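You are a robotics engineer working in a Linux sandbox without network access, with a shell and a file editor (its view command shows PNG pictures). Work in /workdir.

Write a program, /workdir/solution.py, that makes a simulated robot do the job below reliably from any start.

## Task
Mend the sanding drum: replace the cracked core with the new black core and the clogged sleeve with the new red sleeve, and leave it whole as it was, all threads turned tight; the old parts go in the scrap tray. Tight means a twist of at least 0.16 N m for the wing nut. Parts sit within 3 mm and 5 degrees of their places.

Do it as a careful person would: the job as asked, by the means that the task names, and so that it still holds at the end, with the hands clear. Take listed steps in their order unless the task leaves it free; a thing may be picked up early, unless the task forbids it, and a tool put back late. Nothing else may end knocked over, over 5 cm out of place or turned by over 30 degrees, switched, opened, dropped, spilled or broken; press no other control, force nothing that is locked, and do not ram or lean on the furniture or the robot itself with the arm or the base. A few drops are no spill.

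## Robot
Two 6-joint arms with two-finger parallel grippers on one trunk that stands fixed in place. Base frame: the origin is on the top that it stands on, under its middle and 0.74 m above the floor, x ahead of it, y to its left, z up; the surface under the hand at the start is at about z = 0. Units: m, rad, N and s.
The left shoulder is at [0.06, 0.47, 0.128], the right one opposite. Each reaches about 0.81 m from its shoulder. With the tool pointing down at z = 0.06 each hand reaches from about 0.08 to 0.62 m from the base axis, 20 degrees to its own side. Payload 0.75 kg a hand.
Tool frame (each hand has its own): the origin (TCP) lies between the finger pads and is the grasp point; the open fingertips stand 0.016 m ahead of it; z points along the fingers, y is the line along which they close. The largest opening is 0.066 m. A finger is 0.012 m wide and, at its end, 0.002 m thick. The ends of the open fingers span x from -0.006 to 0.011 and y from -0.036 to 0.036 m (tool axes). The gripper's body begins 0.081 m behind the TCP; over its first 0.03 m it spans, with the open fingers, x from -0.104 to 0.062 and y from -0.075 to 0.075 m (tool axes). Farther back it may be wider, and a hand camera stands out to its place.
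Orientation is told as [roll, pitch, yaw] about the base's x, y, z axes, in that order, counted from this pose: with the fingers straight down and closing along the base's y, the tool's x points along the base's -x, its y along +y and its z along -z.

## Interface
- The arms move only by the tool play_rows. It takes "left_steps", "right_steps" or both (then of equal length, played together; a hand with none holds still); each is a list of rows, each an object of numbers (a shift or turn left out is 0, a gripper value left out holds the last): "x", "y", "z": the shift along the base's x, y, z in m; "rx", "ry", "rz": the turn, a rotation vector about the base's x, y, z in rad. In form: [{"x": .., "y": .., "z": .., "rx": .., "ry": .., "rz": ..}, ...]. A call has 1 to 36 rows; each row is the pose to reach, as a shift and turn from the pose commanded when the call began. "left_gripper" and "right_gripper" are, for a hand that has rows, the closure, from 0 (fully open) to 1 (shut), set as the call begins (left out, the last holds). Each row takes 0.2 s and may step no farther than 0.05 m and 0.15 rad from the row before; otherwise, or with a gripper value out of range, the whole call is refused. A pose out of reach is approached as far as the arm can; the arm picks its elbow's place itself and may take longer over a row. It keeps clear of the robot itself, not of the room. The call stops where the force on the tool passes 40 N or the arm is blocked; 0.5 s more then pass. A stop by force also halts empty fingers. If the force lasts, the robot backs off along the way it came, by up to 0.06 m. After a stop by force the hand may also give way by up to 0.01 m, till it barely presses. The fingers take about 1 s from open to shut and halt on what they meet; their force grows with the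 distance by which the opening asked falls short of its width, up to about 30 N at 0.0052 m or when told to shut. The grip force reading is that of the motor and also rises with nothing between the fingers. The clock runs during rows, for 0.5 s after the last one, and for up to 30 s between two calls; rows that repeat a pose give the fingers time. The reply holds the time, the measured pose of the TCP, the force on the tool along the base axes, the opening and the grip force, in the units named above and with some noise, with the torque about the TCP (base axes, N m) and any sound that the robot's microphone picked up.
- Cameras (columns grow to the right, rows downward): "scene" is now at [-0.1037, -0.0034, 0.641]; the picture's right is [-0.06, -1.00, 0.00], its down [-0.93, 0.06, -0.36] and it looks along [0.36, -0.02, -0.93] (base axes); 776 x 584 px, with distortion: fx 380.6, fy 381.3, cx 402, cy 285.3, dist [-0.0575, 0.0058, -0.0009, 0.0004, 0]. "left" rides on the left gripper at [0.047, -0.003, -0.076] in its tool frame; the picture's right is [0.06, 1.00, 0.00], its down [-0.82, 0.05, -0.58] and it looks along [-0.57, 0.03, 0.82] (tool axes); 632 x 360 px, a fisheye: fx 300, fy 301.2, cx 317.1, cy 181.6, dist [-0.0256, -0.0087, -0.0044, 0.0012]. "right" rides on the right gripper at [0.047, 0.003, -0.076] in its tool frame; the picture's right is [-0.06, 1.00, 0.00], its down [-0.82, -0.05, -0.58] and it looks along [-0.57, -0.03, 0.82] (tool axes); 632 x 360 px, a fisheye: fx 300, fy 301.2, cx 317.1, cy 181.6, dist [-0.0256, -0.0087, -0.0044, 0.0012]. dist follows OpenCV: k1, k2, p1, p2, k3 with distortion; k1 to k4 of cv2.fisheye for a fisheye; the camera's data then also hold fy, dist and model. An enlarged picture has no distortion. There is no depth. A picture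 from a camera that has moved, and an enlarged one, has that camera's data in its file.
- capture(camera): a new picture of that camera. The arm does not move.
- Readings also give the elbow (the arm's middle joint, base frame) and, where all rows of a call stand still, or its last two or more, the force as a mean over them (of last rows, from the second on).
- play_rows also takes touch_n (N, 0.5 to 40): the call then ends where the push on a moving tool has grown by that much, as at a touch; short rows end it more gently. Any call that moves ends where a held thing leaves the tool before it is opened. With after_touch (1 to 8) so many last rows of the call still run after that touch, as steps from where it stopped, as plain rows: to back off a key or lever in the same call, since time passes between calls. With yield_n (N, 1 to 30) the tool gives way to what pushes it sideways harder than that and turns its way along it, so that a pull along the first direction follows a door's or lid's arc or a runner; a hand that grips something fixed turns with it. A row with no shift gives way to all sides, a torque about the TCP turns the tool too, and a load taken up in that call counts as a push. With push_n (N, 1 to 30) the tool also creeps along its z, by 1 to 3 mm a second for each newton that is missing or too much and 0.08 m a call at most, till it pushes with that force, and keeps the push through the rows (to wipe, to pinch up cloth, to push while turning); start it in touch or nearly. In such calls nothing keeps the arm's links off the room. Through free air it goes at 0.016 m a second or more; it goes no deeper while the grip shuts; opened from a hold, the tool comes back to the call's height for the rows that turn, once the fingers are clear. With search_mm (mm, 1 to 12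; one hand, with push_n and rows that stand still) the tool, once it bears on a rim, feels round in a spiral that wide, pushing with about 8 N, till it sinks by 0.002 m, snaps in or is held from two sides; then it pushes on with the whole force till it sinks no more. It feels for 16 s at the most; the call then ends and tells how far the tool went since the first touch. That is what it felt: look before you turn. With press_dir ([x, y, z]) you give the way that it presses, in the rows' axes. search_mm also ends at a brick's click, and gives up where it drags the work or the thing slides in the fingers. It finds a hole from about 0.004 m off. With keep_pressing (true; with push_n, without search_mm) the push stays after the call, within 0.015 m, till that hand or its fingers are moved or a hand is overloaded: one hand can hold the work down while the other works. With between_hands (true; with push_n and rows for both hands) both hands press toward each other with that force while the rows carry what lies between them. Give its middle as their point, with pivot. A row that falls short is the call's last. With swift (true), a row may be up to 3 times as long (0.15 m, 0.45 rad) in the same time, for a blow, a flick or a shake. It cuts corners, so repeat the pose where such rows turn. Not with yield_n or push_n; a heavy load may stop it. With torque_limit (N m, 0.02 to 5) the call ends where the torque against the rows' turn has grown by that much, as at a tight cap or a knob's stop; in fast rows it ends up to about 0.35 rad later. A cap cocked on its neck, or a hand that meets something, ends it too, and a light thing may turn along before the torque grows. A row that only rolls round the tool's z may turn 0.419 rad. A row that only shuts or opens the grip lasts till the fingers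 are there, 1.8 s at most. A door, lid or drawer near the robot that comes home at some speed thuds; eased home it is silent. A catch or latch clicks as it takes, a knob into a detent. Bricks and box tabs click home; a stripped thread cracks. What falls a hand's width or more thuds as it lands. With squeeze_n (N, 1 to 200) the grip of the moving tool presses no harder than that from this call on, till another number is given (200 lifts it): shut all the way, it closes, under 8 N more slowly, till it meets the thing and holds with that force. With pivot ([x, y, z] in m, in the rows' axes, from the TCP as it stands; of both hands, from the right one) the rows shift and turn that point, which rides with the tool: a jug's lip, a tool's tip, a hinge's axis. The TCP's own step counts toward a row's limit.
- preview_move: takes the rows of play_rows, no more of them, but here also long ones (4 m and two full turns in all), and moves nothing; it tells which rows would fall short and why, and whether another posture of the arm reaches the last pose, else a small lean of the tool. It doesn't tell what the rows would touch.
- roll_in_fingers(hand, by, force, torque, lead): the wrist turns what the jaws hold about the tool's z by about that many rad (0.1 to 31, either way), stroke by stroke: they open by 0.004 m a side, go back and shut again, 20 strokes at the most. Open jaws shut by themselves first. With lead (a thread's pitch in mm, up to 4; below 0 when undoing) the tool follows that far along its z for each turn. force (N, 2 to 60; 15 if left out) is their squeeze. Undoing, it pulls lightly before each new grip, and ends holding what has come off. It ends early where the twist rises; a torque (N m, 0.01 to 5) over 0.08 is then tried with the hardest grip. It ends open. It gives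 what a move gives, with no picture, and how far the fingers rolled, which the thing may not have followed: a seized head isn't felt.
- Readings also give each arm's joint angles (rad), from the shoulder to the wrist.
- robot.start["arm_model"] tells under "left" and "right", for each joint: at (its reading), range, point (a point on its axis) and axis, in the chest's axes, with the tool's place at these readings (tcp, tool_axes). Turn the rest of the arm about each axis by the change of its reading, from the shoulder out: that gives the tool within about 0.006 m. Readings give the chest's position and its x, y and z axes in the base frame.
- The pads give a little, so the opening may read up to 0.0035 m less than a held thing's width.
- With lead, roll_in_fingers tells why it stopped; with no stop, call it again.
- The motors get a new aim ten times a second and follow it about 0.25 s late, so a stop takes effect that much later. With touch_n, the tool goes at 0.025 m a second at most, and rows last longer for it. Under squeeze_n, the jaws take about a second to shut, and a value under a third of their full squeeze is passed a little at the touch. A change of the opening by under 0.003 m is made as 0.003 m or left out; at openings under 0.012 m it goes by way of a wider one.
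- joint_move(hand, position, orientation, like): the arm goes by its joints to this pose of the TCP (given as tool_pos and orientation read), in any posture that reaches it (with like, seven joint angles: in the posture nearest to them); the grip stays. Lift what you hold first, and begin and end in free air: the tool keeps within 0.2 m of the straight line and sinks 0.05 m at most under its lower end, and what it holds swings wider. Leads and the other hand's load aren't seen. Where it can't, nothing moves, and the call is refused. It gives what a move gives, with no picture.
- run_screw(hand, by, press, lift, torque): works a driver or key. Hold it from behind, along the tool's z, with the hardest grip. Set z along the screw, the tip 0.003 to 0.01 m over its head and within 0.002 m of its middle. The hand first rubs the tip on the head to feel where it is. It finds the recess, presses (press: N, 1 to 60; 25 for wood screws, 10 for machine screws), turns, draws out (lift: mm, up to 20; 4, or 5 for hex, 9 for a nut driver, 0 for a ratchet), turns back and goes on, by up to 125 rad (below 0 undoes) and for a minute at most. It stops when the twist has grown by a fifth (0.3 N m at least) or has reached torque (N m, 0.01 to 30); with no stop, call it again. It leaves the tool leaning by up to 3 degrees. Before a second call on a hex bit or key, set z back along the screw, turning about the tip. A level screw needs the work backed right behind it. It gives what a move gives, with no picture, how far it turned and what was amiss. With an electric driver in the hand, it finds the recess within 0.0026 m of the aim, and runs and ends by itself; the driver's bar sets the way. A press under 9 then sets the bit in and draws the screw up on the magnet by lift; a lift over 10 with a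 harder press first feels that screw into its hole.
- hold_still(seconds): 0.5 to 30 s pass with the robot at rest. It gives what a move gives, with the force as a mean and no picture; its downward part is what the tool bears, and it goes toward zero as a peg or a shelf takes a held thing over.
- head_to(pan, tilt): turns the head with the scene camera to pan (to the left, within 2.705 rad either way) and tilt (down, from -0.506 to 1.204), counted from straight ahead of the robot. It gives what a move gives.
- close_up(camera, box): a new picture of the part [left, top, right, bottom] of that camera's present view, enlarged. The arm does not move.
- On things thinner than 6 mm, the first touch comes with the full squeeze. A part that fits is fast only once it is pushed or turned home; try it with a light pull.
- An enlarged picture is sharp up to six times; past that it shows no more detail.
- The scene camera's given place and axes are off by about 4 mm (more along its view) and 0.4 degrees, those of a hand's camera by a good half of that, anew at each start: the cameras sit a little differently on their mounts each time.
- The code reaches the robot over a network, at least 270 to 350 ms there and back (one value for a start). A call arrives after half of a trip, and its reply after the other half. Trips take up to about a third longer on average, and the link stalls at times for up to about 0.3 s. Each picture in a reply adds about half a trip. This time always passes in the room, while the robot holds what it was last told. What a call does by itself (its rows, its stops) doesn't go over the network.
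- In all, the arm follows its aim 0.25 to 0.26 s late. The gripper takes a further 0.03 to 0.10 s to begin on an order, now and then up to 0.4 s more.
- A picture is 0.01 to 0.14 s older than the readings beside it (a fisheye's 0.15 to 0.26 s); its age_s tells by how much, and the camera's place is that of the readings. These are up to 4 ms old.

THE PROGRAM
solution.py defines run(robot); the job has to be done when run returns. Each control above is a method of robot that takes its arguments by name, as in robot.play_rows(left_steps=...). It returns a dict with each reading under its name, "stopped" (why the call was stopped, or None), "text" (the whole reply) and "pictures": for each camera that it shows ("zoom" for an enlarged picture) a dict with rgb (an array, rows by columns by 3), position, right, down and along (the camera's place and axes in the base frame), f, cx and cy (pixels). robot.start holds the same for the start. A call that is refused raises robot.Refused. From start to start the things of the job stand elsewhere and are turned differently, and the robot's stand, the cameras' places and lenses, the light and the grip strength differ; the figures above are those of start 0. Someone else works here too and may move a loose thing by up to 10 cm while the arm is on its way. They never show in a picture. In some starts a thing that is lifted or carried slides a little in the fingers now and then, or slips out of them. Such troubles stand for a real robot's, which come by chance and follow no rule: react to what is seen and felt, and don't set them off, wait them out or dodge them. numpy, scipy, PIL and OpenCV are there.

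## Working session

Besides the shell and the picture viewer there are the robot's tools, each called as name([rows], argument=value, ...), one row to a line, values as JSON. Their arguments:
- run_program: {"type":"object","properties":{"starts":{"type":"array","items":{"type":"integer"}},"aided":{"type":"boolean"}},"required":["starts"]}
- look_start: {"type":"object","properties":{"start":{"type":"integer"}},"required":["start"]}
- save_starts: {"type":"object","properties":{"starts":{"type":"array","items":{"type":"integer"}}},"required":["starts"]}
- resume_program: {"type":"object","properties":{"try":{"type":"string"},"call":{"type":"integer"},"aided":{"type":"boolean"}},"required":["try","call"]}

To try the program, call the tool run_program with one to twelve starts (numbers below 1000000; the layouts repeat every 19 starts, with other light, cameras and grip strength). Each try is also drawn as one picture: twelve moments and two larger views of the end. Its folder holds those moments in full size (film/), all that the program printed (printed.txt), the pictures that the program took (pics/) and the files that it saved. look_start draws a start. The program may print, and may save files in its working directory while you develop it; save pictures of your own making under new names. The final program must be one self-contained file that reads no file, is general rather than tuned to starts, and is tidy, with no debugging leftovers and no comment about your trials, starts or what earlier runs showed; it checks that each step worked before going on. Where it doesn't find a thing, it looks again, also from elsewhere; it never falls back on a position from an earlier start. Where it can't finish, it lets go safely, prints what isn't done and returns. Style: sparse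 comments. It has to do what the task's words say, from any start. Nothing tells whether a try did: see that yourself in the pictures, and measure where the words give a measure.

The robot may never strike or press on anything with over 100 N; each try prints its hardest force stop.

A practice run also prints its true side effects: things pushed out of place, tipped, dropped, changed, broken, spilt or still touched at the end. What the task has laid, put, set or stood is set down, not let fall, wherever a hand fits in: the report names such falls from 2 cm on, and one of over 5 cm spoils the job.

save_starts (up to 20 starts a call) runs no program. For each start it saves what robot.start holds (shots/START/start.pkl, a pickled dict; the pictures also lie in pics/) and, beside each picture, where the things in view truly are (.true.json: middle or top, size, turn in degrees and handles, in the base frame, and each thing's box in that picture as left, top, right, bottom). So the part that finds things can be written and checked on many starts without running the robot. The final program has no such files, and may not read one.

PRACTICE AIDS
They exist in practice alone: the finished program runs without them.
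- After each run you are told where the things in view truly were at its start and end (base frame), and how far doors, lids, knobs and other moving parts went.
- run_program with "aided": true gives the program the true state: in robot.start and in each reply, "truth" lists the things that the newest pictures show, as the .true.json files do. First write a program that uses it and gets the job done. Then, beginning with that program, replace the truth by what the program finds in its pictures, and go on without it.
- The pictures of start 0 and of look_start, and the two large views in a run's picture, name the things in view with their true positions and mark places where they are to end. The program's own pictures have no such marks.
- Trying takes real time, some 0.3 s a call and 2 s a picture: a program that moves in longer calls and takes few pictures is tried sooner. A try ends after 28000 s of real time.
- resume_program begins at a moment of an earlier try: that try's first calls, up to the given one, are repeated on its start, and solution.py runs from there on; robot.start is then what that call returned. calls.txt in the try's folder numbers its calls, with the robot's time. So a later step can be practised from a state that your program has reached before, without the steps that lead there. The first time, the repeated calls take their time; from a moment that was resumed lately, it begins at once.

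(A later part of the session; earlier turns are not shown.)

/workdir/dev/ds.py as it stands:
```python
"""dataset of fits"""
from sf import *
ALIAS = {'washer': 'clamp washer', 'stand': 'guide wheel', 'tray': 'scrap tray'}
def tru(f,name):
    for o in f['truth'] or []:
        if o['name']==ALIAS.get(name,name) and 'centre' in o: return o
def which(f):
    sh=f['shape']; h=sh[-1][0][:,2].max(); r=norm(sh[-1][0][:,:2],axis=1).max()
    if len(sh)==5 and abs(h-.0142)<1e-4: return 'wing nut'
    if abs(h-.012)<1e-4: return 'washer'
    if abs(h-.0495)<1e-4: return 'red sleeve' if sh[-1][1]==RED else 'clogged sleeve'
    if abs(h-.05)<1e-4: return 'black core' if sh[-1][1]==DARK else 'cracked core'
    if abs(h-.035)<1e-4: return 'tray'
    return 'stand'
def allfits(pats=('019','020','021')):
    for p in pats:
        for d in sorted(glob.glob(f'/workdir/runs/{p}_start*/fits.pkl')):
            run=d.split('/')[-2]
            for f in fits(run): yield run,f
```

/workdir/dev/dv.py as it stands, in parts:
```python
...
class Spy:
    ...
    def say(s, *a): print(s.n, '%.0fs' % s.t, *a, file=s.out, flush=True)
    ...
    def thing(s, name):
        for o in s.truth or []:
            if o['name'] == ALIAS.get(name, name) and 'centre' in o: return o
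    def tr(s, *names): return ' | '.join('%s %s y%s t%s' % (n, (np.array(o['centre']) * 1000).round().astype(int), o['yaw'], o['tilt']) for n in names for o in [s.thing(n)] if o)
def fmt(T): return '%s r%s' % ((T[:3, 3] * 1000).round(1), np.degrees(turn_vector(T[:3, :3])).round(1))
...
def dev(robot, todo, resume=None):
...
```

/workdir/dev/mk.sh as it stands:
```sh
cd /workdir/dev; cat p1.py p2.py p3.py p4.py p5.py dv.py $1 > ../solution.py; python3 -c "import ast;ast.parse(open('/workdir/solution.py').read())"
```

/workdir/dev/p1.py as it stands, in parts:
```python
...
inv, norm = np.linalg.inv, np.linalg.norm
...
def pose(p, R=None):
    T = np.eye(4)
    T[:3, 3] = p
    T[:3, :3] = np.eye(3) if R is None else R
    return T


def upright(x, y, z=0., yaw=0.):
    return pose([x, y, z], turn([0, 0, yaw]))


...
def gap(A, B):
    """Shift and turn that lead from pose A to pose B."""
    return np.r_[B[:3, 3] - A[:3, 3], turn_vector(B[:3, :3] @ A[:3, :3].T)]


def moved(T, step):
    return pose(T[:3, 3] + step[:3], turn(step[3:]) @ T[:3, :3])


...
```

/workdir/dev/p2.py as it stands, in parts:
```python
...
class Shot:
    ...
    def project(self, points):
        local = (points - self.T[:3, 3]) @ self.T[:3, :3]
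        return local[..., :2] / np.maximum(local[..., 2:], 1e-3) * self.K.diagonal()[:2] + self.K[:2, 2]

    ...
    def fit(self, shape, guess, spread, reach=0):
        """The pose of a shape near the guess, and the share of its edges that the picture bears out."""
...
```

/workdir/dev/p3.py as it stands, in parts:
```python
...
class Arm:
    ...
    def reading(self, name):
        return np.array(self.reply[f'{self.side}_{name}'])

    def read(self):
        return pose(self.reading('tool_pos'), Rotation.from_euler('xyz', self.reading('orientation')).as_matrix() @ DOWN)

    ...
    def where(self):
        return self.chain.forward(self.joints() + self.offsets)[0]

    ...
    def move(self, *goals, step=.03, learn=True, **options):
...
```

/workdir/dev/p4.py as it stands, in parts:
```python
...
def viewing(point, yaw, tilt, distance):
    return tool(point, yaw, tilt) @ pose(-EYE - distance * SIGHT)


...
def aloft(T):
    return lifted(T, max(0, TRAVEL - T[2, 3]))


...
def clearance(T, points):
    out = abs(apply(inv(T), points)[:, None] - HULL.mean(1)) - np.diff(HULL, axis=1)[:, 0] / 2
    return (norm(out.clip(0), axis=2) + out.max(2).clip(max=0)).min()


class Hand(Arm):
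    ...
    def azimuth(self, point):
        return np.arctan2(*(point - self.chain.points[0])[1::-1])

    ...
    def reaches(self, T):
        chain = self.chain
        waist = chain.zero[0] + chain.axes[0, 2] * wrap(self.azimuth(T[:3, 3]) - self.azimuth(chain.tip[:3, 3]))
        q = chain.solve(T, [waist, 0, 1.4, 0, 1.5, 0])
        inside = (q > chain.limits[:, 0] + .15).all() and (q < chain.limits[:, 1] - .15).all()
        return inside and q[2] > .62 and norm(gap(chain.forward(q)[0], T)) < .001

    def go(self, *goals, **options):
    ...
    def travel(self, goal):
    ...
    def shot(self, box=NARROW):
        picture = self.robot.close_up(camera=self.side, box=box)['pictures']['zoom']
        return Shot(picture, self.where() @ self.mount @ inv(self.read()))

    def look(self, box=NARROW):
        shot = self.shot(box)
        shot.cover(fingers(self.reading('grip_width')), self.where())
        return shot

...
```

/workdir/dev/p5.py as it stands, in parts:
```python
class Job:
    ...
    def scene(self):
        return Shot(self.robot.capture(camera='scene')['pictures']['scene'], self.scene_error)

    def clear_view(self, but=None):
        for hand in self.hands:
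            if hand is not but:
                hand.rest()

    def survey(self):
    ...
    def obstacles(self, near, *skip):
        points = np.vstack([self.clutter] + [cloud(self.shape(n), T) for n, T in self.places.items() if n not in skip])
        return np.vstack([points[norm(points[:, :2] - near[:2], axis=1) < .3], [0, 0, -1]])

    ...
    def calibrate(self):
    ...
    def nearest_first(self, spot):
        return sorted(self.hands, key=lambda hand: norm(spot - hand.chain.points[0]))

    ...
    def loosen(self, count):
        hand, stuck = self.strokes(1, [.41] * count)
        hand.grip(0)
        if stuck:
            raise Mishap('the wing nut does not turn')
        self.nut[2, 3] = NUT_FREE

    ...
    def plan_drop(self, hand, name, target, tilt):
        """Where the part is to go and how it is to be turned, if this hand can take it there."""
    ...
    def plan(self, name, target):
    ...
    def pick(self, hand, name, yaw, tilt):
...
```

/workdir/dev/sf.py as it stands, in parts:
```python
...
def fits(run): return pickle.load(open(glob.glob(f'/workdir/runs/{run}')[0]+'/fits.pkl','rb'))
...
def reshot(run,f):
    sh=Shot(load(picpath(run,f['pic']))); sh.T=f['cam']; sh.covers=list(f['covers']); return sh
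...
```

View /tmp/a.png

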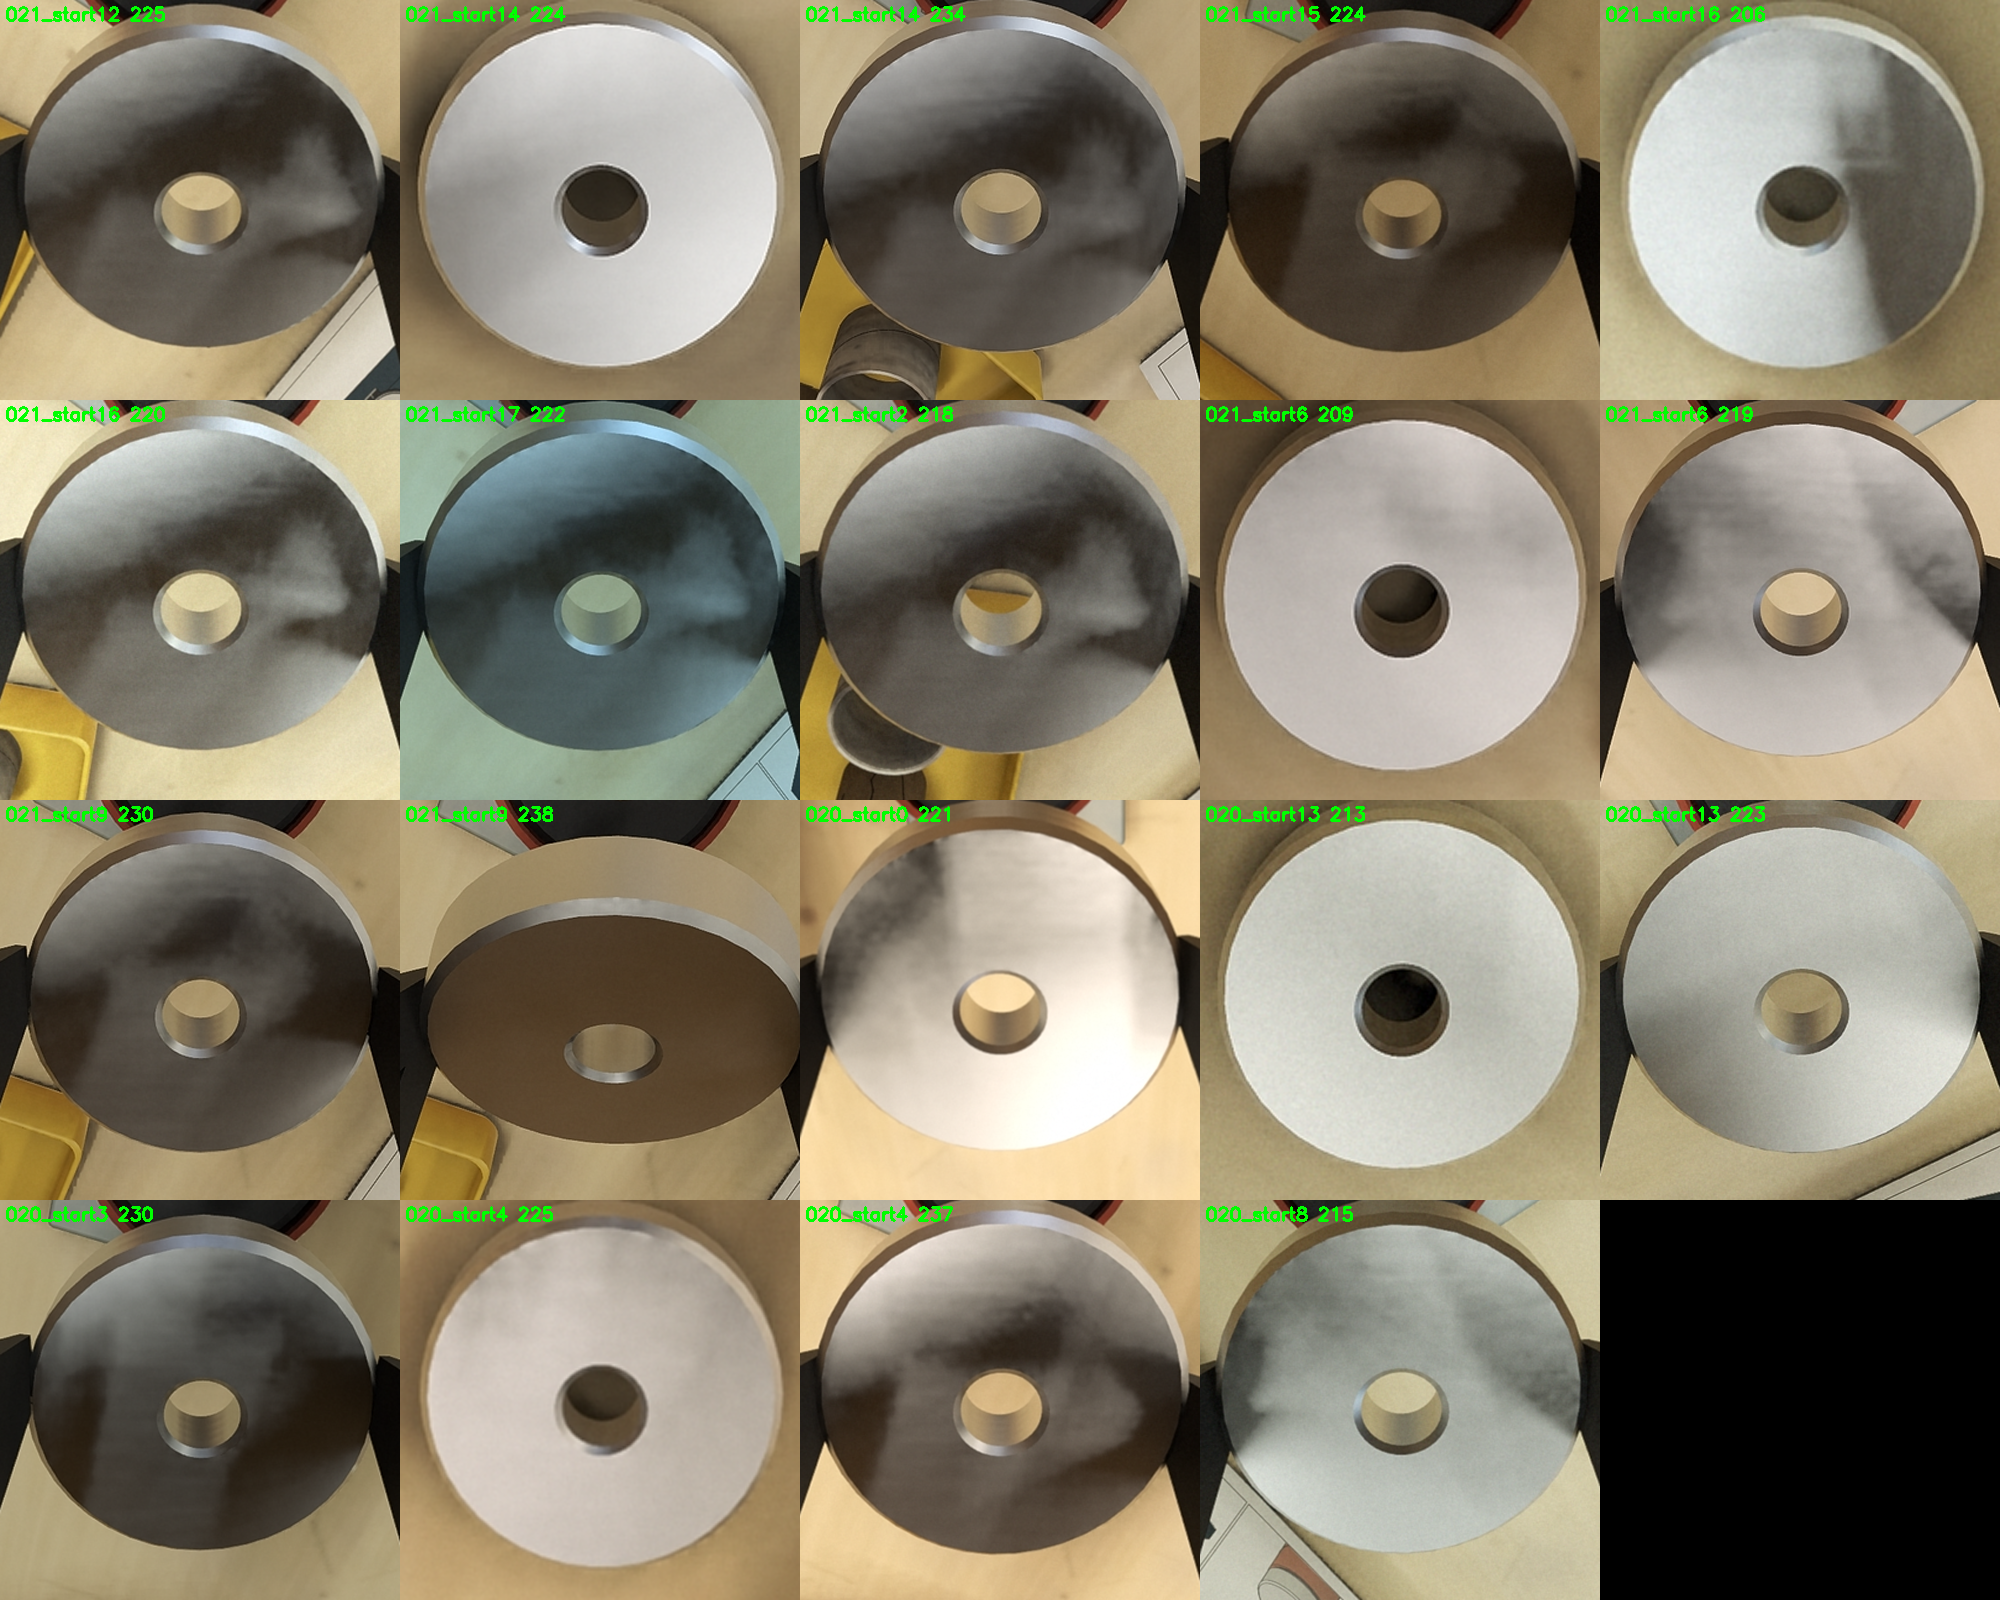

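```bash
cd /workdir/dev; cat > t12.py <<'EOF'
from ds import *
for run,f in allfits(('021','020')):
    if which(f)=='washer' and f['who'] in('see_held','see_part') and f['q']<.95:
        sh=reshot(run,f); o=tru(f,'washer'); print(run,f['pic'],f['who'],'%.2f'%f['q'],fmt(f['T']),(np.array(o['centre'])*1000-[0,0,6]) if o else None)
        ray=f['T'][:3,3]-sh.T[:3,3]
        for k in (-.05,-.025,.025,.05):
            for side in (-.001,0,.001):
                T,q=sh.fit(f['shape'],pose(k*ray+side*sh.T[:3,1])@f['T'],f['spread'])
                print('   ',k,side,'%.2f'%q,fmt(T))
EOF
python3 t12.py | head -120 | awk 'NR<=40 || NR>78'
```

```text
021_start15 210 see_part 0.80 [309.2 110.7   4.6] r[ -0.1   0.1 -84.2] [310. 113.   0.]
    -0.05 -0.001 0.69 [308.5 113.3   9.5] r[ -0.1   0.  -83.2]
    -0.05 0 0.83 [309.2 110.9   5.4] r[  0.1   0.3 -83.3]
    -0.05 0.001 0.67 [308.6 112.1  11. ] r[ -0.1   0.1 -84.9]
    -0.025 -0.001 0.82 [309.2 110.8   5.1] r[ -0.    0.2 -83.4]
    -0.025 0 0.81 [309.1 110.8   5.1] r[ -0.    0.3 -83.4]
    -0.025 0.001 0.82 [309.2 110.9   5.2] r[ -0.    0.3 -83.3]
    0.025 -0.001 0.80 [309.3 110.6   4.5] r[ -0.1   0.1 -84.4]
    0.025 0 0.92 [309.6 108.1  -0.2] r[ -0.1   0.1 -84.2]
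    0.025 0.001 0.93 [309.6 108.1  -0.2] r[ -0.1   0.1 -84.2]
    0.05 -0.001 0.78 [309.3 110.6   4.4] r[ -0.1   0.  -85.3]
    0.05 0 0.93 [309.6 108.1  -0.3] r[ -0.1   0.1 -84.2]
    0.05 0.001 0.92 [309.6 108.1  -0.3] r[ -0.1   0.1 -84.2]
021_start15 212 see_part 0.75 [308.9 110.1   3.4] r[ -0.2   0.  -84.8] [310. 113.   0.]
    -0.05 -0.001 0.64 [308.4 112.    6.6] r[ -0.2  -0.1 -86.6]
    -0.05 0 0.75 [309.  110.4   4.1] r[ -0.3   0.3 -84.2]
    -0.05 0.001 0.56 [308.7 111.    8.1] r[ -0.3   0.1 -84.3]
    -0.025 -0.001 0.64 [308.4 111.9   6.4] r[ -0.2  -0.1 -86.6]
    -0.025 0 0.74 [308.9 110.1   3.4] r[ -0.4   0.1 -85.9]
    -0.025 0.001 0.72 [308.9 110.1   3.4] r[ -0.4   0.1 -85.8]
    0.025 -0.001 0.71 [309.2 110.1   2.7] r[ -0.3  -0.1 -86. ]
    0.025 0 0.97 [309.6 108.1  -0.5] r[ -0.2   0.1 -84.7]
    0.025 0.001 0.96 [309.6 108.1  -0.5] r[ -0.2   0.1 -82.6]
    0.05 -0.001 0.61 [309.2 109.3  -1.8] r[ -0.2   0.  -86. ]
    0.05 0 0.97 [309.6 108.1  -0.5] r[ -0.2   0.  -82.9]
    0.05 0.001 0.97 [309.6 108.1  -0.5] r[ -0.2   0.  -82.9]
021_start15 224 see_held 0.66 [205.9  59.5 169.8] r[ -0.7  -0.2 -70.5] [208.  62. 168.]
    -0.05 -0.001 0.48 [205.5  60.4 170.6] r[ -2.9  -3.4 -70.4]
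    -0.05 0 0.44 [205.5  60.2 170.3] r[ -2.7  -3.2 -70.3]
    -0.05 0.001 0.68 [205.9  60.  170.6] r[ -0.1   0.8 -70.5]
    -0.025 -0.001 0.48 [205.5  60.4 170.5] r[ -3.1  -3.6 -70.3]
    -0.025 0 0.67 [205.9  60.  170.5] r[ -0.2   0.8 -70.5]
    -0.025 0.001 0.67 [205.9  60.  170.6] r[ -0.1   0.8 -70.5]
    0.025 -0.001 0.57 [206.5  57.9 167. ] r[ -4.4  -5.6 -70. ]
    0.025 0 0.53 [205.9  58.5 168.3] r[ -1.9  -1.7 -70.7]
    0.025 0.001 0.97 [206.8  58.  167.8] r[ -0.1   0.3 -70.6]
    0.05 -0.001 0.58 [206.5  57.8 166.9] r[ -4.6  -5.8 -70.1]
    0.05 0 0.97 [206.8  58.  167.8] r[ -0.1   0.3 -70.5]
    0.05 0.001 0.97 [206.8  58.  167.8] r[ -0.1   0.3 -70.6]
021_start2 218 see_held 0.95 [317.5  71.2 179.4] r[ -0.3  -0.6 -58.1] [314.  68. 180.]
021_start9 230 see_held 0.72 [265.8  15.3 178.5] r[  0.3   0.3 -65.3] [260.  13. 176.]
    -0.05 -0.001 0.45 [265.3  16.3 179.4] r[ -1.6  -2.7 -65.1]
    -0.05 0 0.40 [265.5  15.8 179.1] r[ -0.4  -0.8 -65.4]
    -0.05 0.001 0.40 [266.1  14.5 180. ] r[ -2.1  -3.4 -65.2]
    -0.025 -0.001 0.61 [266.3  14.2 176.2] r[ -5.   -8.3 -64.6]
    -0.025 0 0.71 [265.8  15.3 178.5] r[  0.4   0.3 -65.3]
    -0.025 0.001 0.71 [265.8  15.3 178.5] r[  0.4   0.3 -65.2]
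    0.025 -0.001 0.57 [266.7  12.9 174.5] r[ -3.3  -5.5 -65. ]
    0.025 0 0.58 [266.7  12.9 174.5] r[ -3.4  -5.6 -64.8]
    0.025 0.001 0.97 [267.   13.1 175.3] r[  0.   -0.3 -65.1]
    0.05 -0.001 0.54 [266.7  12.8 174.4] r[ -3.5  -5.9 -64.9]
    0.05 0 0.97 [267.   13.1 175.3] r[  0.   -0.3 -65.2]
    0.05 0.001 0.97 [267.   13.1 175.3] r[  0.   -0.3 -65.1]
021_start9 238 see_held 0.31 [265.5  16.1 171.1] r[  4.4   6.9 -65.4] [261.  15. 178.]
    -0.05 -0.001 0.25 [263.6  19.7 177.5] r[  6.6  10.3 -65.1]
    -0.05 0 0.33 [264.1  19.5 177.7] r[  7.8  12.3 -65.1]
    -0.05 0.001 0.37 [265.5  18.  176.7] r[  4.9   7.6 -65.3]
    -0.025 -0.001 0.29 [263.9  19.4 177.3] r[  7.2  11.4 -65.2]
    -0.025 0 0.35 [265.4  17.9 174. ] r[  5.8   9.  -65.6]
    -0.025 0.001 0.31 [265.6  16.2 173.4] r[  3.6   5.8 -65.6]
    0.025 -0.001 0.31 [265.4  16.6 171.9] r[  4.9   7.6 -65.7]
    0.025 0 0.27 [265.5  15.3 169.8] r[  3.9   6.1 -65.6]
    0.025 0.001 0.28 [266.5  15.3 170.2] r[  5.5   8.7 -65.3]
    0.05 -0.001 0.17 [266.5  15.  164.6] r[  4.2   6.5 -65.3]
    0.05 0 0.29 [266.5  15.  169.5] r[  5.2   8.2 -65.4]
    0.05 0.001 0.28 [266.5  15.1 169.7] r[  5.3   8.3 -65.5]
020_start0 209 see_part 0.92 [ 250.3 -127.8    0.7] r[  0.1  -0.  -68.2] [ 254. -130.    0.]
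    -0.05 -0.001 0.80 [ 249.3 -124.9    7.5] r[  0.2   0.  -67.7]
    -0.05 0 0.80 [ 249.3 -124.9    7.5] r[  0.2   0.  -67.5]
    -0.05 0.001 0.93 [ 250.3 -127.7    0.8] r[  0.2   0.1 -68.3]
    -0.025 -0.001 0.81 [ 249.2 -125.3    5.8] r[  0.    0.2 -68.8]
    -0.025 0 0.92 [ 250.3 -127.7    0.7] r[  0.2   0.  -69.1]
    -0.025 0.001 0.93 [ 250.3 -127.7    0.8] r[  0.2   0.  -69.3]
    0.025 -0.001 0.93 [ 250.3 -127.8    0.6] r[  0.2  -0.  -67.8]
    0.025 0 0.92 [ 250.3 -127.8    0.6] r[  0.2  -0.  -68.3]
    0.025 0.001 0.92 [ 250.3 -127.8    0.7] r[  0.2  -0.  -68.3]
    0.05 -0.001 0.94 [ 250.3 -127.8    0.6] r[  0.2  -0.  -67.7]
    0.05 0 0.93 [ 250.3 -127.8    0.6] r[  0.2  -0.  -67.7]
    0.05 0.001 0.93 [ 250.3 -127.8    0.6] r[  0.2  -0.  -67.8]
020_start0 211 see_part 0.94 [ 250.3 -128.     0.5] r[  0.1  -0.  -69.6] [ 254. -130.    0.]
    -0.05 -0.001 0.76 [ 249.6 -125.7    5.7] r[  0.2  -0.  -70.8]
    -0.05 0 0.75 [ 249.6 -125.7    5.7] r[  0.2   0.  -70.6]Exception ignored on flushing sys.stdout:
BrokenPipeError: [Errno 32] Broken pipe
```

```bash
cd /workdir/dev; cat > e14.py <<'EOF'
def todo(job, b):
    job.survey(); job.calibrate(); job.loosen(15)
    rng = np.random.default_rng(int(abs(job.places['stand'][0, 3]) * 1e6))
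    job.clear_view(); job.scene()
    for name, target in (('wing nut', 'bench'), ('washer', 'bench'), ('clogged sleeve', 'tray'), ('cracked core', 'tray'), ('black core', 'stand'), ('red sleeve', 'stand')):
        try:
            hand, yaw, tilt = job.plan(name, target)
            job.pick(hand, name, yaw, tilt)
            place = job.plan_drop(hand, name, target, tilt)
            a = hand.where(); z = aloft(place @ inv(hand.held))
            g = gap(a, z); u = rng.uniform(.25, .75)
            hand.go(moved(a, g * u))
            b.say('DROP', name, 'u%.2f' % u, fmt(hand.where() @ hand.held))
            hand.load = None
            hand.move(z, grip=.1, squeeze_n=200, step=.04)
        except (Mishap, Trouble) as e:
            b.say('MISHAP', e); hand.load = None
            if name in job.stack: break
        job.clear_view(); shot = job.scene(); o = b.thing(name)
        b.say('LANDED', name, b.tr(name), 'pic', b.n)
        if not o: continue
        c = np.array(o['centre']); pic = b.log[-1]
        u = shot.project(c); box = [int(v) for v in (u[0] - 50, u[1] - 50, u[0] + 50, u[1] + 50)]
        with suppress(b.Refused): b.close_up(camera='scene', box=box)
        job.places[name] = upright(c[0], c[1])
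        if o['tilt'] > 10:
            hand = job.nearest_first(c)[0]
            for tw in 0, 1.3:
                v = viewing(c, hand.azimuth(c) + tw, 0, .2 if norm(c[:2] - job.places['stand'][:2, 3]) > .12 else .3)
                if hand.reaches(v) and clearance(v, job.obstacles(c, name)) > .005:
                    hand.travel(v); hand.look(); b.say('VIEW', name, b.n, hand.side, b.tr(name))
                    b.fits.append(dict(pic=b.n, who='view', name=name, cam=hand.where() @ hand.mount @ inv(hand.read()), truth=b.truth, tcp=hand.where(), width=hand.reading('grip_width')))
def run(robot):
    dev(robot, todo)
EOF
sh mk.sh e14.py
```

```text
(no output)
```

run_program(starts=[0,1,2,3,4,7,8,10,12,13,15,16], aided=true)

```text
start 0: the program ran to its end; ended at 246 s after 96 calls; force stops 0; side effects: none; picture: runs/022_start0/film.png
truly, at the start (base frame, m): guide wheel middle [0.2, -0.01, 0.068], turned -90.0 degrees; black core middle [0.18, 0.303, 0.025], turned 166.0 degrees; red sleeve middle [0.007, 0.253, 0.025], turned -158.0 degrees; clamp washer middle [0.2, -0.01, 0.13], turned -90.0 degrees; wing nut middle [0.2, -0.01, 0.149], turned -90.0 degrees; cracked core middle [0.2, -0.01, 0.099], turned -90.0 degrees; clogged sleeve middle [0.2, -0.01, 0.099], turned -90.0 degrees; scrap tray top [0.161, -0.278, 0.004], turned -99.0 degrees; oil can middle [0.53, 0.52, 0.093], turned -60.0 degrees; scrap tray middle [0.161, -0.278, 0.018], turned -99.0 degrees
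truly, at the end (base frame, m): guide wheel middle [0.2, -0.01, 0.068], turned -90.0 degrees; black core middle [0.18, 0.303, 0.025], turned 166.0 degrees; red sleeve middle [0.007, 0.253, 0.025], turned -158.0 degrees; clamp washer middle [0.2, -0.01, 0.13], turned -90.0 degrees; wing nut middle [0.149, -0.045, 0.017], turned -3.0 degrees; cracked core middle [0.2, -0.01, 0.099], turned -90.0 degrees; clogged sleeve middle [0.2, -0.01, 0.099], turned -90.0 degrees; scrap tray top [0.161, -0.278, 0.004], turned -99.0 degrees; leaflet middle [0.416, -0.065, 0.133], turned -84.0 degrees; oil can middle [0.53, 0.52, 0.093], turned -60.0 degrees; scrap tray middle [0.161, -0.278, 0.018], turned -99.0 degrees

start 1: the program ran to its end; ended at 442 s after 195 calls; force stops 0; side effects: old core was dropped, not set down; old sleeve was dropped, not set down; picture: runs/022_start1/film.png
truly, at the start (base frame, m): guide wheel middle [0.3, 0.09, 0.068], turned -90.0 degrees; black core middle [0.197, 0.394, 0.025], turned 142.0 degrees; red sleeve middle [0.212, 0.269, 0.025], turned 114.0 degrees; clamp washer middle [0.3, 0.09, 0.13], turned -90.0 degrees; wing nut middle [0.3, 0.09, 0.149], turned -90.0 degrees; clogged sleeve middle [0.3, 0.09, 0.099], turned -90.0 degrees; scrap tray top [0.167, -0.215, 0.004], turned -93.0 degrees; scrap tray middle [0.167, -0.215, 0.018], turned -93.0 degrees
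truly, at the end (base frame, m): guide wheel middle [0.3, 0.09, 0.068], turned -89.0 degrees; black core middle [0.099, 0.128, 0.025], turned -148.0 degrees; red sleeve middle [0.249, 0.212, 0.025], turned -161.0 degrees; clamp washer middle [0.273, 0.351, 0.006], turned -65.0 degrees; wing nut middle [0.226, 0.09, 0.012], turned -91.0 degrees; cracked core middle [0.349, -0.013, 0.023], turned -62.0 degrees; clogged sleeve middle [0.219, -0.083, 0.025], turned 17.0 degrees; scrap tray top [0.167, -0.215, 0.004], turned -93.0 degrees; leaflet middle [0.538, -0.018, 0.133], turned -82.0 degrees; scrap tray middle [0.167, -0.215, 0.018], turned -93.0 degrees

start 2: the program ran to its end; ended at 441 s after 196 calls; force stops 0; side effects: old core was dropped, not set down; old sleeve was dropped, not set down; picture: runs/022_start2/film.png
truly, at the start (base frame, m): guide wheel middle [0.3, 0.09, 0.068], turned -90.0 degrees; black core middle [0.406, 0.124, 0.025], turned -120.0 degrees; red sleeve middle [0.32, 0.251, 0.025], turned -37.0 degrees; clamp washer middle [0.3, 0.09, 0.13], turned -90.0 degrees; wing nut middle [0.3, 0.09, 0.149], turned -90.0 degrees; clogged sleeve middle [0.3, 0.09, 0.099], turned -90.0 degrees; scrap tray top [0.368, -0.099, 0.004], turned -62.0 degrees; scrap tray middle [0.368, -0.099, 0.018], turned -62.0 degrees; leaflet middle [0.622, 0.151, 0.133], turned -89.0 degrees
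truly, at the end (base frame, m): guide wheel middle [0.3, 0.09, 0.068], turned -90.0 degrees; black core middle [0.366, 0.111, 0.025], turned -138.0 degrees; red sleeve middle [0.225, 0.279, 0.025], turned 170.0 degrees; clamp washer middle [0.222, 0.171, 0.006], turned -94.0 degrees; wing nut middle [0.144, 0.097, 0.009], turned -148.0 degrees; cracked core middle [0.527, -0.123, 0.025], turned -165.0 degrees; clogged sleeve middle [0.162, -0.113, 0.025], turned 40.0 degrees; scrap tray top [0.368, -0.099, 0.004], turned -62.0 degrees; scrap tray middle [0.368, -0.099, 0.018], turned -62.0 degrees; leaflet middle [0.622, 0.151, 0.133], turned -89.0 degrees

start 3: the program ran to its end; ended at 459 s after 197 calls; force stops 0; side effects: old sleeve was dropped, not set down; old core was dropped, not set down; picture: runs/022_start3/film.png
truly, at the start (base frame, m): guide wheel middle [0.15, 0.09, 0.068], turned -90.0 degrees; black core middle [0.201, 0.234, 0.025], turned -144.0 degrees; red sleeve middle [0.046, 0.127, 0.025], turned 147.0 degrees; clamp washer middle [0.15, 0.09, 0.13], turned -90.0 degrees; wing nut middle [0.15, 0.09, 0.149], turned -90.0 degrees; clogged sleeve middle [0.15, 0.09, 0.099], turned -90.0 degrees; scrap tray top [0.186, -0.256, 0.004], turned -60.0 degrees; leaflet middle [0.434, 0.216, 0.133], turned -84.0 degrees; scrap tray middle [0.186, -0.256, 0.018], turned -60.0 degrees; oil can middle [0.48, 0.62, 0.093], turned -60.0 degrees
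truly, at the end (base frame, m): guide wheel middle [0.15, 0.09, 0.068], turned -90.0 degrees; black core middle [0.171, 0.158, 0.037], turned -148.0 degrees; red sleeve middle [0.061, 0.204, 0.025], turned -102.0 degrees; clamp washer middle [0.164, 0.176, 0.006], turned 37.0 degrees; wing nut middle [0.137, 0.33, 0.009], turned -156.0 degrees; cracked core middle [-0.23, -0.332, 0.023], turned -149.0 degrees; clogged sleeve middle [0.174, -0.095, 0.025], turned -100.0 degrees; scrap tray top [0.186, -0.256, 0.004], turned -60.0 degrees; leaflet middle [0.434, 0.216, 0.133], turned -84.0 degrees; scrap tray middle [0.186, -0.256, 0.018], turned -60.0 degrees

start 4: the program ran to its end; ended at 454 s after 202 calls; force stops 0; side effects: old sleeve was dropped, not set down; old core was dropped, not set down; picture: runs/022_start4/film.png
truly, at the start (base frame, m): guide wheel middle [0.2, 0.09, 0.068], turned -90.0 degrees; black core middle [0.005, 0.248, 0.025], turned 39.0 degrees; red sleeve middle [0.092, 0.104, 0.025], turned 59.0 degrees; clamp washer middle [0.2, 0.09, 0.13], turned -90.0 degrees; wing nut middle [0.2, 0.09, 0.149], turned -90.0 degrees; clogged sleeve middle [0.2, 0.09, 0.099], turned -90.0 degrees; scrap tray top [0.259, -0.258, 0.004], turned -93.0 degrees; leaflet middle [0.411, 0.222, 0.133], turned -82.0 degrees; scrap tray middle [0.259, -0.258, 0.018], turned -93.0 degrees; oil can middle [0.53, 0.62, 0.093], turned -60.0 degrees
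truly, at the end (base frame, m): guide wheel middle [0.2, 0.09, 0.068], turned -91.0 degrees; black core middle [0.04, 0.187, 0.022], turned 98.0 degrees; red sleeve middle [0.134, 0.044, 0.025], turned -176.0 degrees; clamp washer middle [0.12, 0.178, 0.006], turned -84.0 degrees; wing nut middle [0.162, 0.261, 0.009], turned 98.0 degrees; cracked core middle [0.43, -0.146, 0.025], turned -90.0 degrees; clogged sleeve middle [0.224, -0.041, 0.025], turned -169.0 degrees; scrap tray top [0.259, -0.258, 0.004], turned -93.0 degrees; leaflet middle [0.411, 0.222, 0.133], turned -82.0 degrees; scrap tray middle [0.259, -0.258, 0.018], turned -93.0 degrees

start 7: the program ran to its end; ended at 424 s after 190 calls; force stops 0; side effects: old core on the floor; old core was dropped, not set down; old sleeve was dropped, not set down; picture: runs/022_start7/film.png
truly, at the start (base frame, m): guide wheel middle [0.25, 0.09, 0.068], turned -90.0 degrees; black core middle [0.321, 0.333, 0.025], turned -32.0 degrees; red sleeve middle [0.227, 0.25, 0.025], turned -161.0 degrees; clamp washer middle [0.25, 0.09, 0.13], turned -90.0 degrees; wing nut middle [0.25, 0.09, 0.149], turned -90.0 degrees; clogged sleeve middle [0.25, 0.09, 0.099], turned -90.0 degrees; scrap tray top [0.114, -0.188, 0.004], turned -118.0 degrees; leaflet middle [0.533, 0.208, 0.133], turned -80.0 degrees
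truly, at the end (base frame, m): guide wheel middle [0.25, 0.09, 0.068], turned -92.0 degrees; black core middle [0.33, 0.228, 0.025], turned -32.0 degrees; red sleeve middle [0.233, 0.195, 0.025], turned -179.0 degrees; clamp washer middle [0.316, 0.175, 0.006], turned -82.0 degrees; wing nut middle [0.073, 0.133, 0.009], turned -116.0 degrees; cracked core middle [-0.482, 0.457, -0.715], turned 106.0 degrees; clogged sleeve middle [0.163, -0.062, 0.025], turned -100.0 degrees; scrap tray top [0.114, -0.188, 0.004], turned -118.0 degrees; leaflet middle [0.533, 0.208, 0.133], turned -80.0 degrees; scrap tray middle [0.114, -0.188, 0.018], turned -118.0 degrees

start 8: the program ran to its end; ended at 414 s after 190 calls; force stops 0; side effects: old sleeve was dropped, not set down; old core was dropped, not set down; picture: runs/022_start8/film.png
truly, at the start (base frame, m): guide wheel middle [0.3, -0.06, 0.068], turned -90.0 degrees; black core middle [0.135, 0.053, 0.025], turned -164.0 degrees; red sleeve middle [0.277, 0.085, 0.025], turned 94.0 degrees; clamp washer middle [0.3, -0.06, 0.13], turned -90.0 degrees; wing nut middle [0.3, -0.06, 0.149], turned -90.0 degrees; clogged sleeve middle [0.3, -0.06, 0.099], turned -90.0 degrees; scrap tray top [0.356, -0.344, 0.004], turned -118.0 degrees; scrap tray middle [0.356, -0.344, 0.018], turned -118.0 degrees; oil can middle [0.63, 0.47, 0.093], turned -60.0 degrees; leaflet middle [0.542, 0.044, 0.133], turned -89.0 degrees
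truly, at the end (base frame, m): guide wheel middle [0.299, -0.06, 0.068], turned -90.0 degrees; black core middle [0.164, 0.004, 0.022], turned 97.0 degrees; red sleeve middle [0.273, 0.074, 0.025], turned 14.0 degrees; clamp washer middle [0.201, -0.054, 0.006], turned -78.0 degrees; wing nut middle [0.249, -0.099, 0.01], turned 100.0 degrees; cracked core middle [0.335, -0.16, 0.023], turned 26.0 degrees; clogged sleeve middle [0.336, -0.213, 0.025], turned -180.0 degrees; scrap tray top [0.356, -0.344, 0.004], turned -118.0 degrees; leaflet middle [0.542, 0.044, 0.133], turned -89.0 degrees; scrap tray middle [0.356, -0.344, 0.018], turned -118.0 degrees

start 10: the program ran to its end; ended at 465 s after 195 calls; force stops 0; side effects: old sleeve was dropped, not set down; old core was dropped, not set down; picture: runs/022_start10/film.png
truly, at the start (base frame, m): guide wheel middle [0.3, 0.04, 0.068], turned -90.0 degrees; black core middle [0.247, 0.283, 0.025], turned 170.0 degrees; red sleeve middle [0.294, 0.157, 0.025], turned -171.0 degrees; clamp washer middle [0.3, 0.04, 0.13], turned -90.0 degrees; wing nut middle [0.3, 0.04, 0.149], turned -90.0 degrees; clogged sleeve middle [0.3, 0.04, 0.099], turned -90.0 degrees; scrap tray top [0.174, -0.149, 0.004], turned -79.0 degrees
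truly, at the end (base frame, m): guide wheel middle [0.3, 0.04, 0.068], turned -90.0 degrees; black core middle [0.289, 0.184, 0.065], turned 142.0 degrees; red sleeve middle [0.282, 0.186, 0.025], turned -151.0 degrees; clamp washer middle [0.342, 0.135, 0.006], turned 12.0 degrees; wing nut middle [0.193, 0.114, 0.009], turned 93.0 degrees; cracked core middle [0.16, -0.104, 0.027], turned -5.0 degrees; clogged sleeve middle [0.168, 0.074, 0.026], turned 105.0 degrees; scrap tray top [0.175, -0.151, 0.004], turned -79.0 degrees; oil can middle [0.63, 0.57, 0.093], turned -60.0 degrees

start 12: the program ran to its end; ended at 465 s after 205 calls; force stops 0; side effects: old sleeve was dropped, not set down; old core was dropped, not set down; picture: runs/022_start12/film.png
truly, at the start (base frame, m): guide wheel middle [0.3, 0.04, 0.068], turned -90.0 degrees; black core middle [0.194, 0.11, 0.025], turned 25.0 degrees; red sleeve middle [0.363, 0.177, 0.025], turned 21.0 degrees; clamp washer middle [0.3, 0.04, 0.13], turned -90.0 degrees; wing nut middle [0.3, 0.04, 0.149], turned -90.0 degrees; clogged sleeve middle [0.3, 0.04, 0.099], turned -90.0 degrees; scrap tray top [0.257, -0.167, 0.004], turned -86.0 degrees; scrap tray middle [0.257, -0.167, 0.018], turned -86.0 degrees; leaflet middle [0.548, 0.064, 0.133], turned -85.0 degrees
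truly, at the end (base frame, m): guide wheel middle [0.3, 0.04, 0.068], turned -87.0 degrees; black core middle [0.16, 0.102, 0.022], turned 75.0 degrees; red sleeve middle [0.363, 0.149, 0.025], turned -34.0 degrees; clamp washer middle [0.291, 0.147, 0.006], turned -76.0 degrees; wing nut middle [0.321, 0.186, 0.009], turned -159.0 degrees; cracked core middle [0.177, -0.112, 0.023], turned -84.0 degrees; clogged sleeve middle [0.139, 0.031, 0.025], turned 132.0 degrees; scrap tray top [0.249, -0.213, 0.004], turned -84.0 degrees; leaflet middle [0.548, 0.064, 0.133], turned -85.0 degrees; scrap tray middle [0.249, -0.213, 0.018], turned -84.0 degrees

start 13: the program ran to its end; ended at 443 s after 202 calls; force stops 0; side effects: old core was dropped, not set down; old sleeve was dropped, not set down; picture: runs/022_start13/film.png
truly, at the start (base frame, m): guide wheel middle [0.3, -0.01, 0.068], turned -90.0 degrees; black core middle [0.327, 0.171, 0.025], turned 15.0 degrees; red sleeve middle [0.162, 0.253, 0.025], turned 60.0 degrees; clamp washer middle [0.3, -0.01, 0.13], turned -90.0 degrees; wing nut middle [0.3, -0.01, 0.149], turned -90.0 degrees; clogged sleeve middle [0.3, -0.01, 0.099], turned -90.0 degrees; scrap tray top [0.169, -0.286, 0.004], turned -51.0 degrees; scrap tray middle [0.169, -0.286, 0.018], turned -51.0 degrees; leaflet middle [0.597, -0.002, 0.133], turned -85.0 degrees
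truly, at the end (base frame, m): guide wheel middle [0.301, -0.01, 0.068], turned -92.0 degrees; black core middle [0.122, -0.042, 0.022], turned 123.0 degrees; red sleeve middle [0.211, 0.172, 0.025], turned 55.0 degrees; clamp washer middle [0.199, -0.069, 0.006], turned 19.0 degrees; wing nut middle [0.284, -0.058, 0.022], turned 150.0 degrees; cracked core middle [0.295, -0.18, 0.023], turned 178.0 degrees; clogged sleeve middle [0.17, -0.153, 0.026], turned -115.0 degrees; scrap tray top [0.169, -0.286, 0.004], turned -51.0 degrees; scrap tray middle [0.169, -0.286, 0.018], turned -51.0 degrees; oil can middle [0.63, 0.52, 0.093], turned -60.0 degrees

start 15: the program ran to its end; ended at 431 s after 189 calls; force stops 0; side effects: old core was dropped, not set down; old sleeve was dropped, not set down; picture: runs/022_start15/film.png
truly, at the start (base frame, m): guide wheel middle [0.2, 0.09, 0.068], turned -90.0 degrees; black core middle [0.085, 0.151, 0.025], turned -11.0 degrees; red sleeve middle [0.102, 0.263, 0.025], turned 56.0 degrees; clamp washer middle [0.2, 0.09, 0.13], turned -90.0 degrees; wing nut middle [0.2, 0.09, 0.149], turned -90.0 degrees; clogged sleeve middle [0.2, 0.09, 0.099], turned -90.0 degrees; scrap tray top [0.141, -0.205, 0.004], turned -115.0 degrees; leaflet middle [0.461, 0.185, 0.133], turned -74.0 degrees; oil can middle [0.53, 0.62, 0.093], turned -60.0 degrees; scrap tray middle [0.141, -0.205, 0.018], turned -115.0 degrees
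truly, at the end (base frame, m): guide wheel middle [0.2, 0.09, 0.068], turned -89.0 degrees; black core middle [-0.012, 0.149, 0.022], turned 116.0 degrees; red sleeve middle [-0.002, 0.093, 0.025], turned 32.0 degrees; clamp washer middle [0.214, 0.189, 0.006], turned -64.0 degrees; wing nut middle [0.267, 0.107, 0.009], turned 100.0 degrees; cracked core middle [0.186, 0.001, 0.065], turned -84.0 degrees; clogged sleeve middle [0.185, -0.006, 0.025], turned -95.0 degrees; scrap tray top [0.141, -0.205, 0.004], turned -115.0 degrees; oil can middle [0.53, 0.62, 0.093], turned -60.0 degrees; leaflet middle [0.461, 0.185, 0.133], turned -74.0 degrees; scrap tray middle [0.141, -0.205, 0.018], turned -115.0 degrees

start 16: the program ran to its end; ended at 236 s after 97 calls; force stops 0; side effects: none; picture: runs/022_start16/film.png
truly, at the start (base frame, m): guide wheel middle [0.3, 0.09, 0.068], turned -90.0 degrees; black core middle [0.332, 0.208, 0.025], turned -118.0 degrees; red sleeve middle [0.04, 0.267, 0.025], turned 79.0 degrees; clamp washer middle [0.3, 0.09, 0.13], turned -90.0 degrees; wing nut middle [0.3, 0.09, 0.149], turned -90.0 degrees; clogged sleeve middle [0.3, 0.09, 0.099], turned -90.0 degrees; scrap tray top [0.338, -0.187, 0.004], turned -65.0 degrees; leaflet middle [0.566, 0.225, 0.133], turned -102.0 degrees; scrap tray middle [0.338, -0.187, 0.018], turned -65.0 degrees
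truly, at the end (base frame, m): guide wheel middle [0.3, 0.09, 0.068], turned -90.0 degrees; black core middle [0.332, 0.208, 0.025], turned -118.0 degrees; red sleeve middle [0.04, 0.267, 0.025], turned 79.0 degrees; clamp washer middle [0.3, 0.09, 0.13], turned -90.0 degrees; wing nut middle [0.217, 0.09, 0.012], turned -95.0 degrees; clogged sleeve middle [0.299, 0.09, 0.099], turned -90.0 degrees; scrap tray top [0.338, -0.187, 0.004], turned -65.0 degrees; leaflet middle [0.566, 0.225, 0.133], turned -102.0 degrees; scrap tray middle [0.338, -0.187, 0.018], turned -65.0 degrees
```

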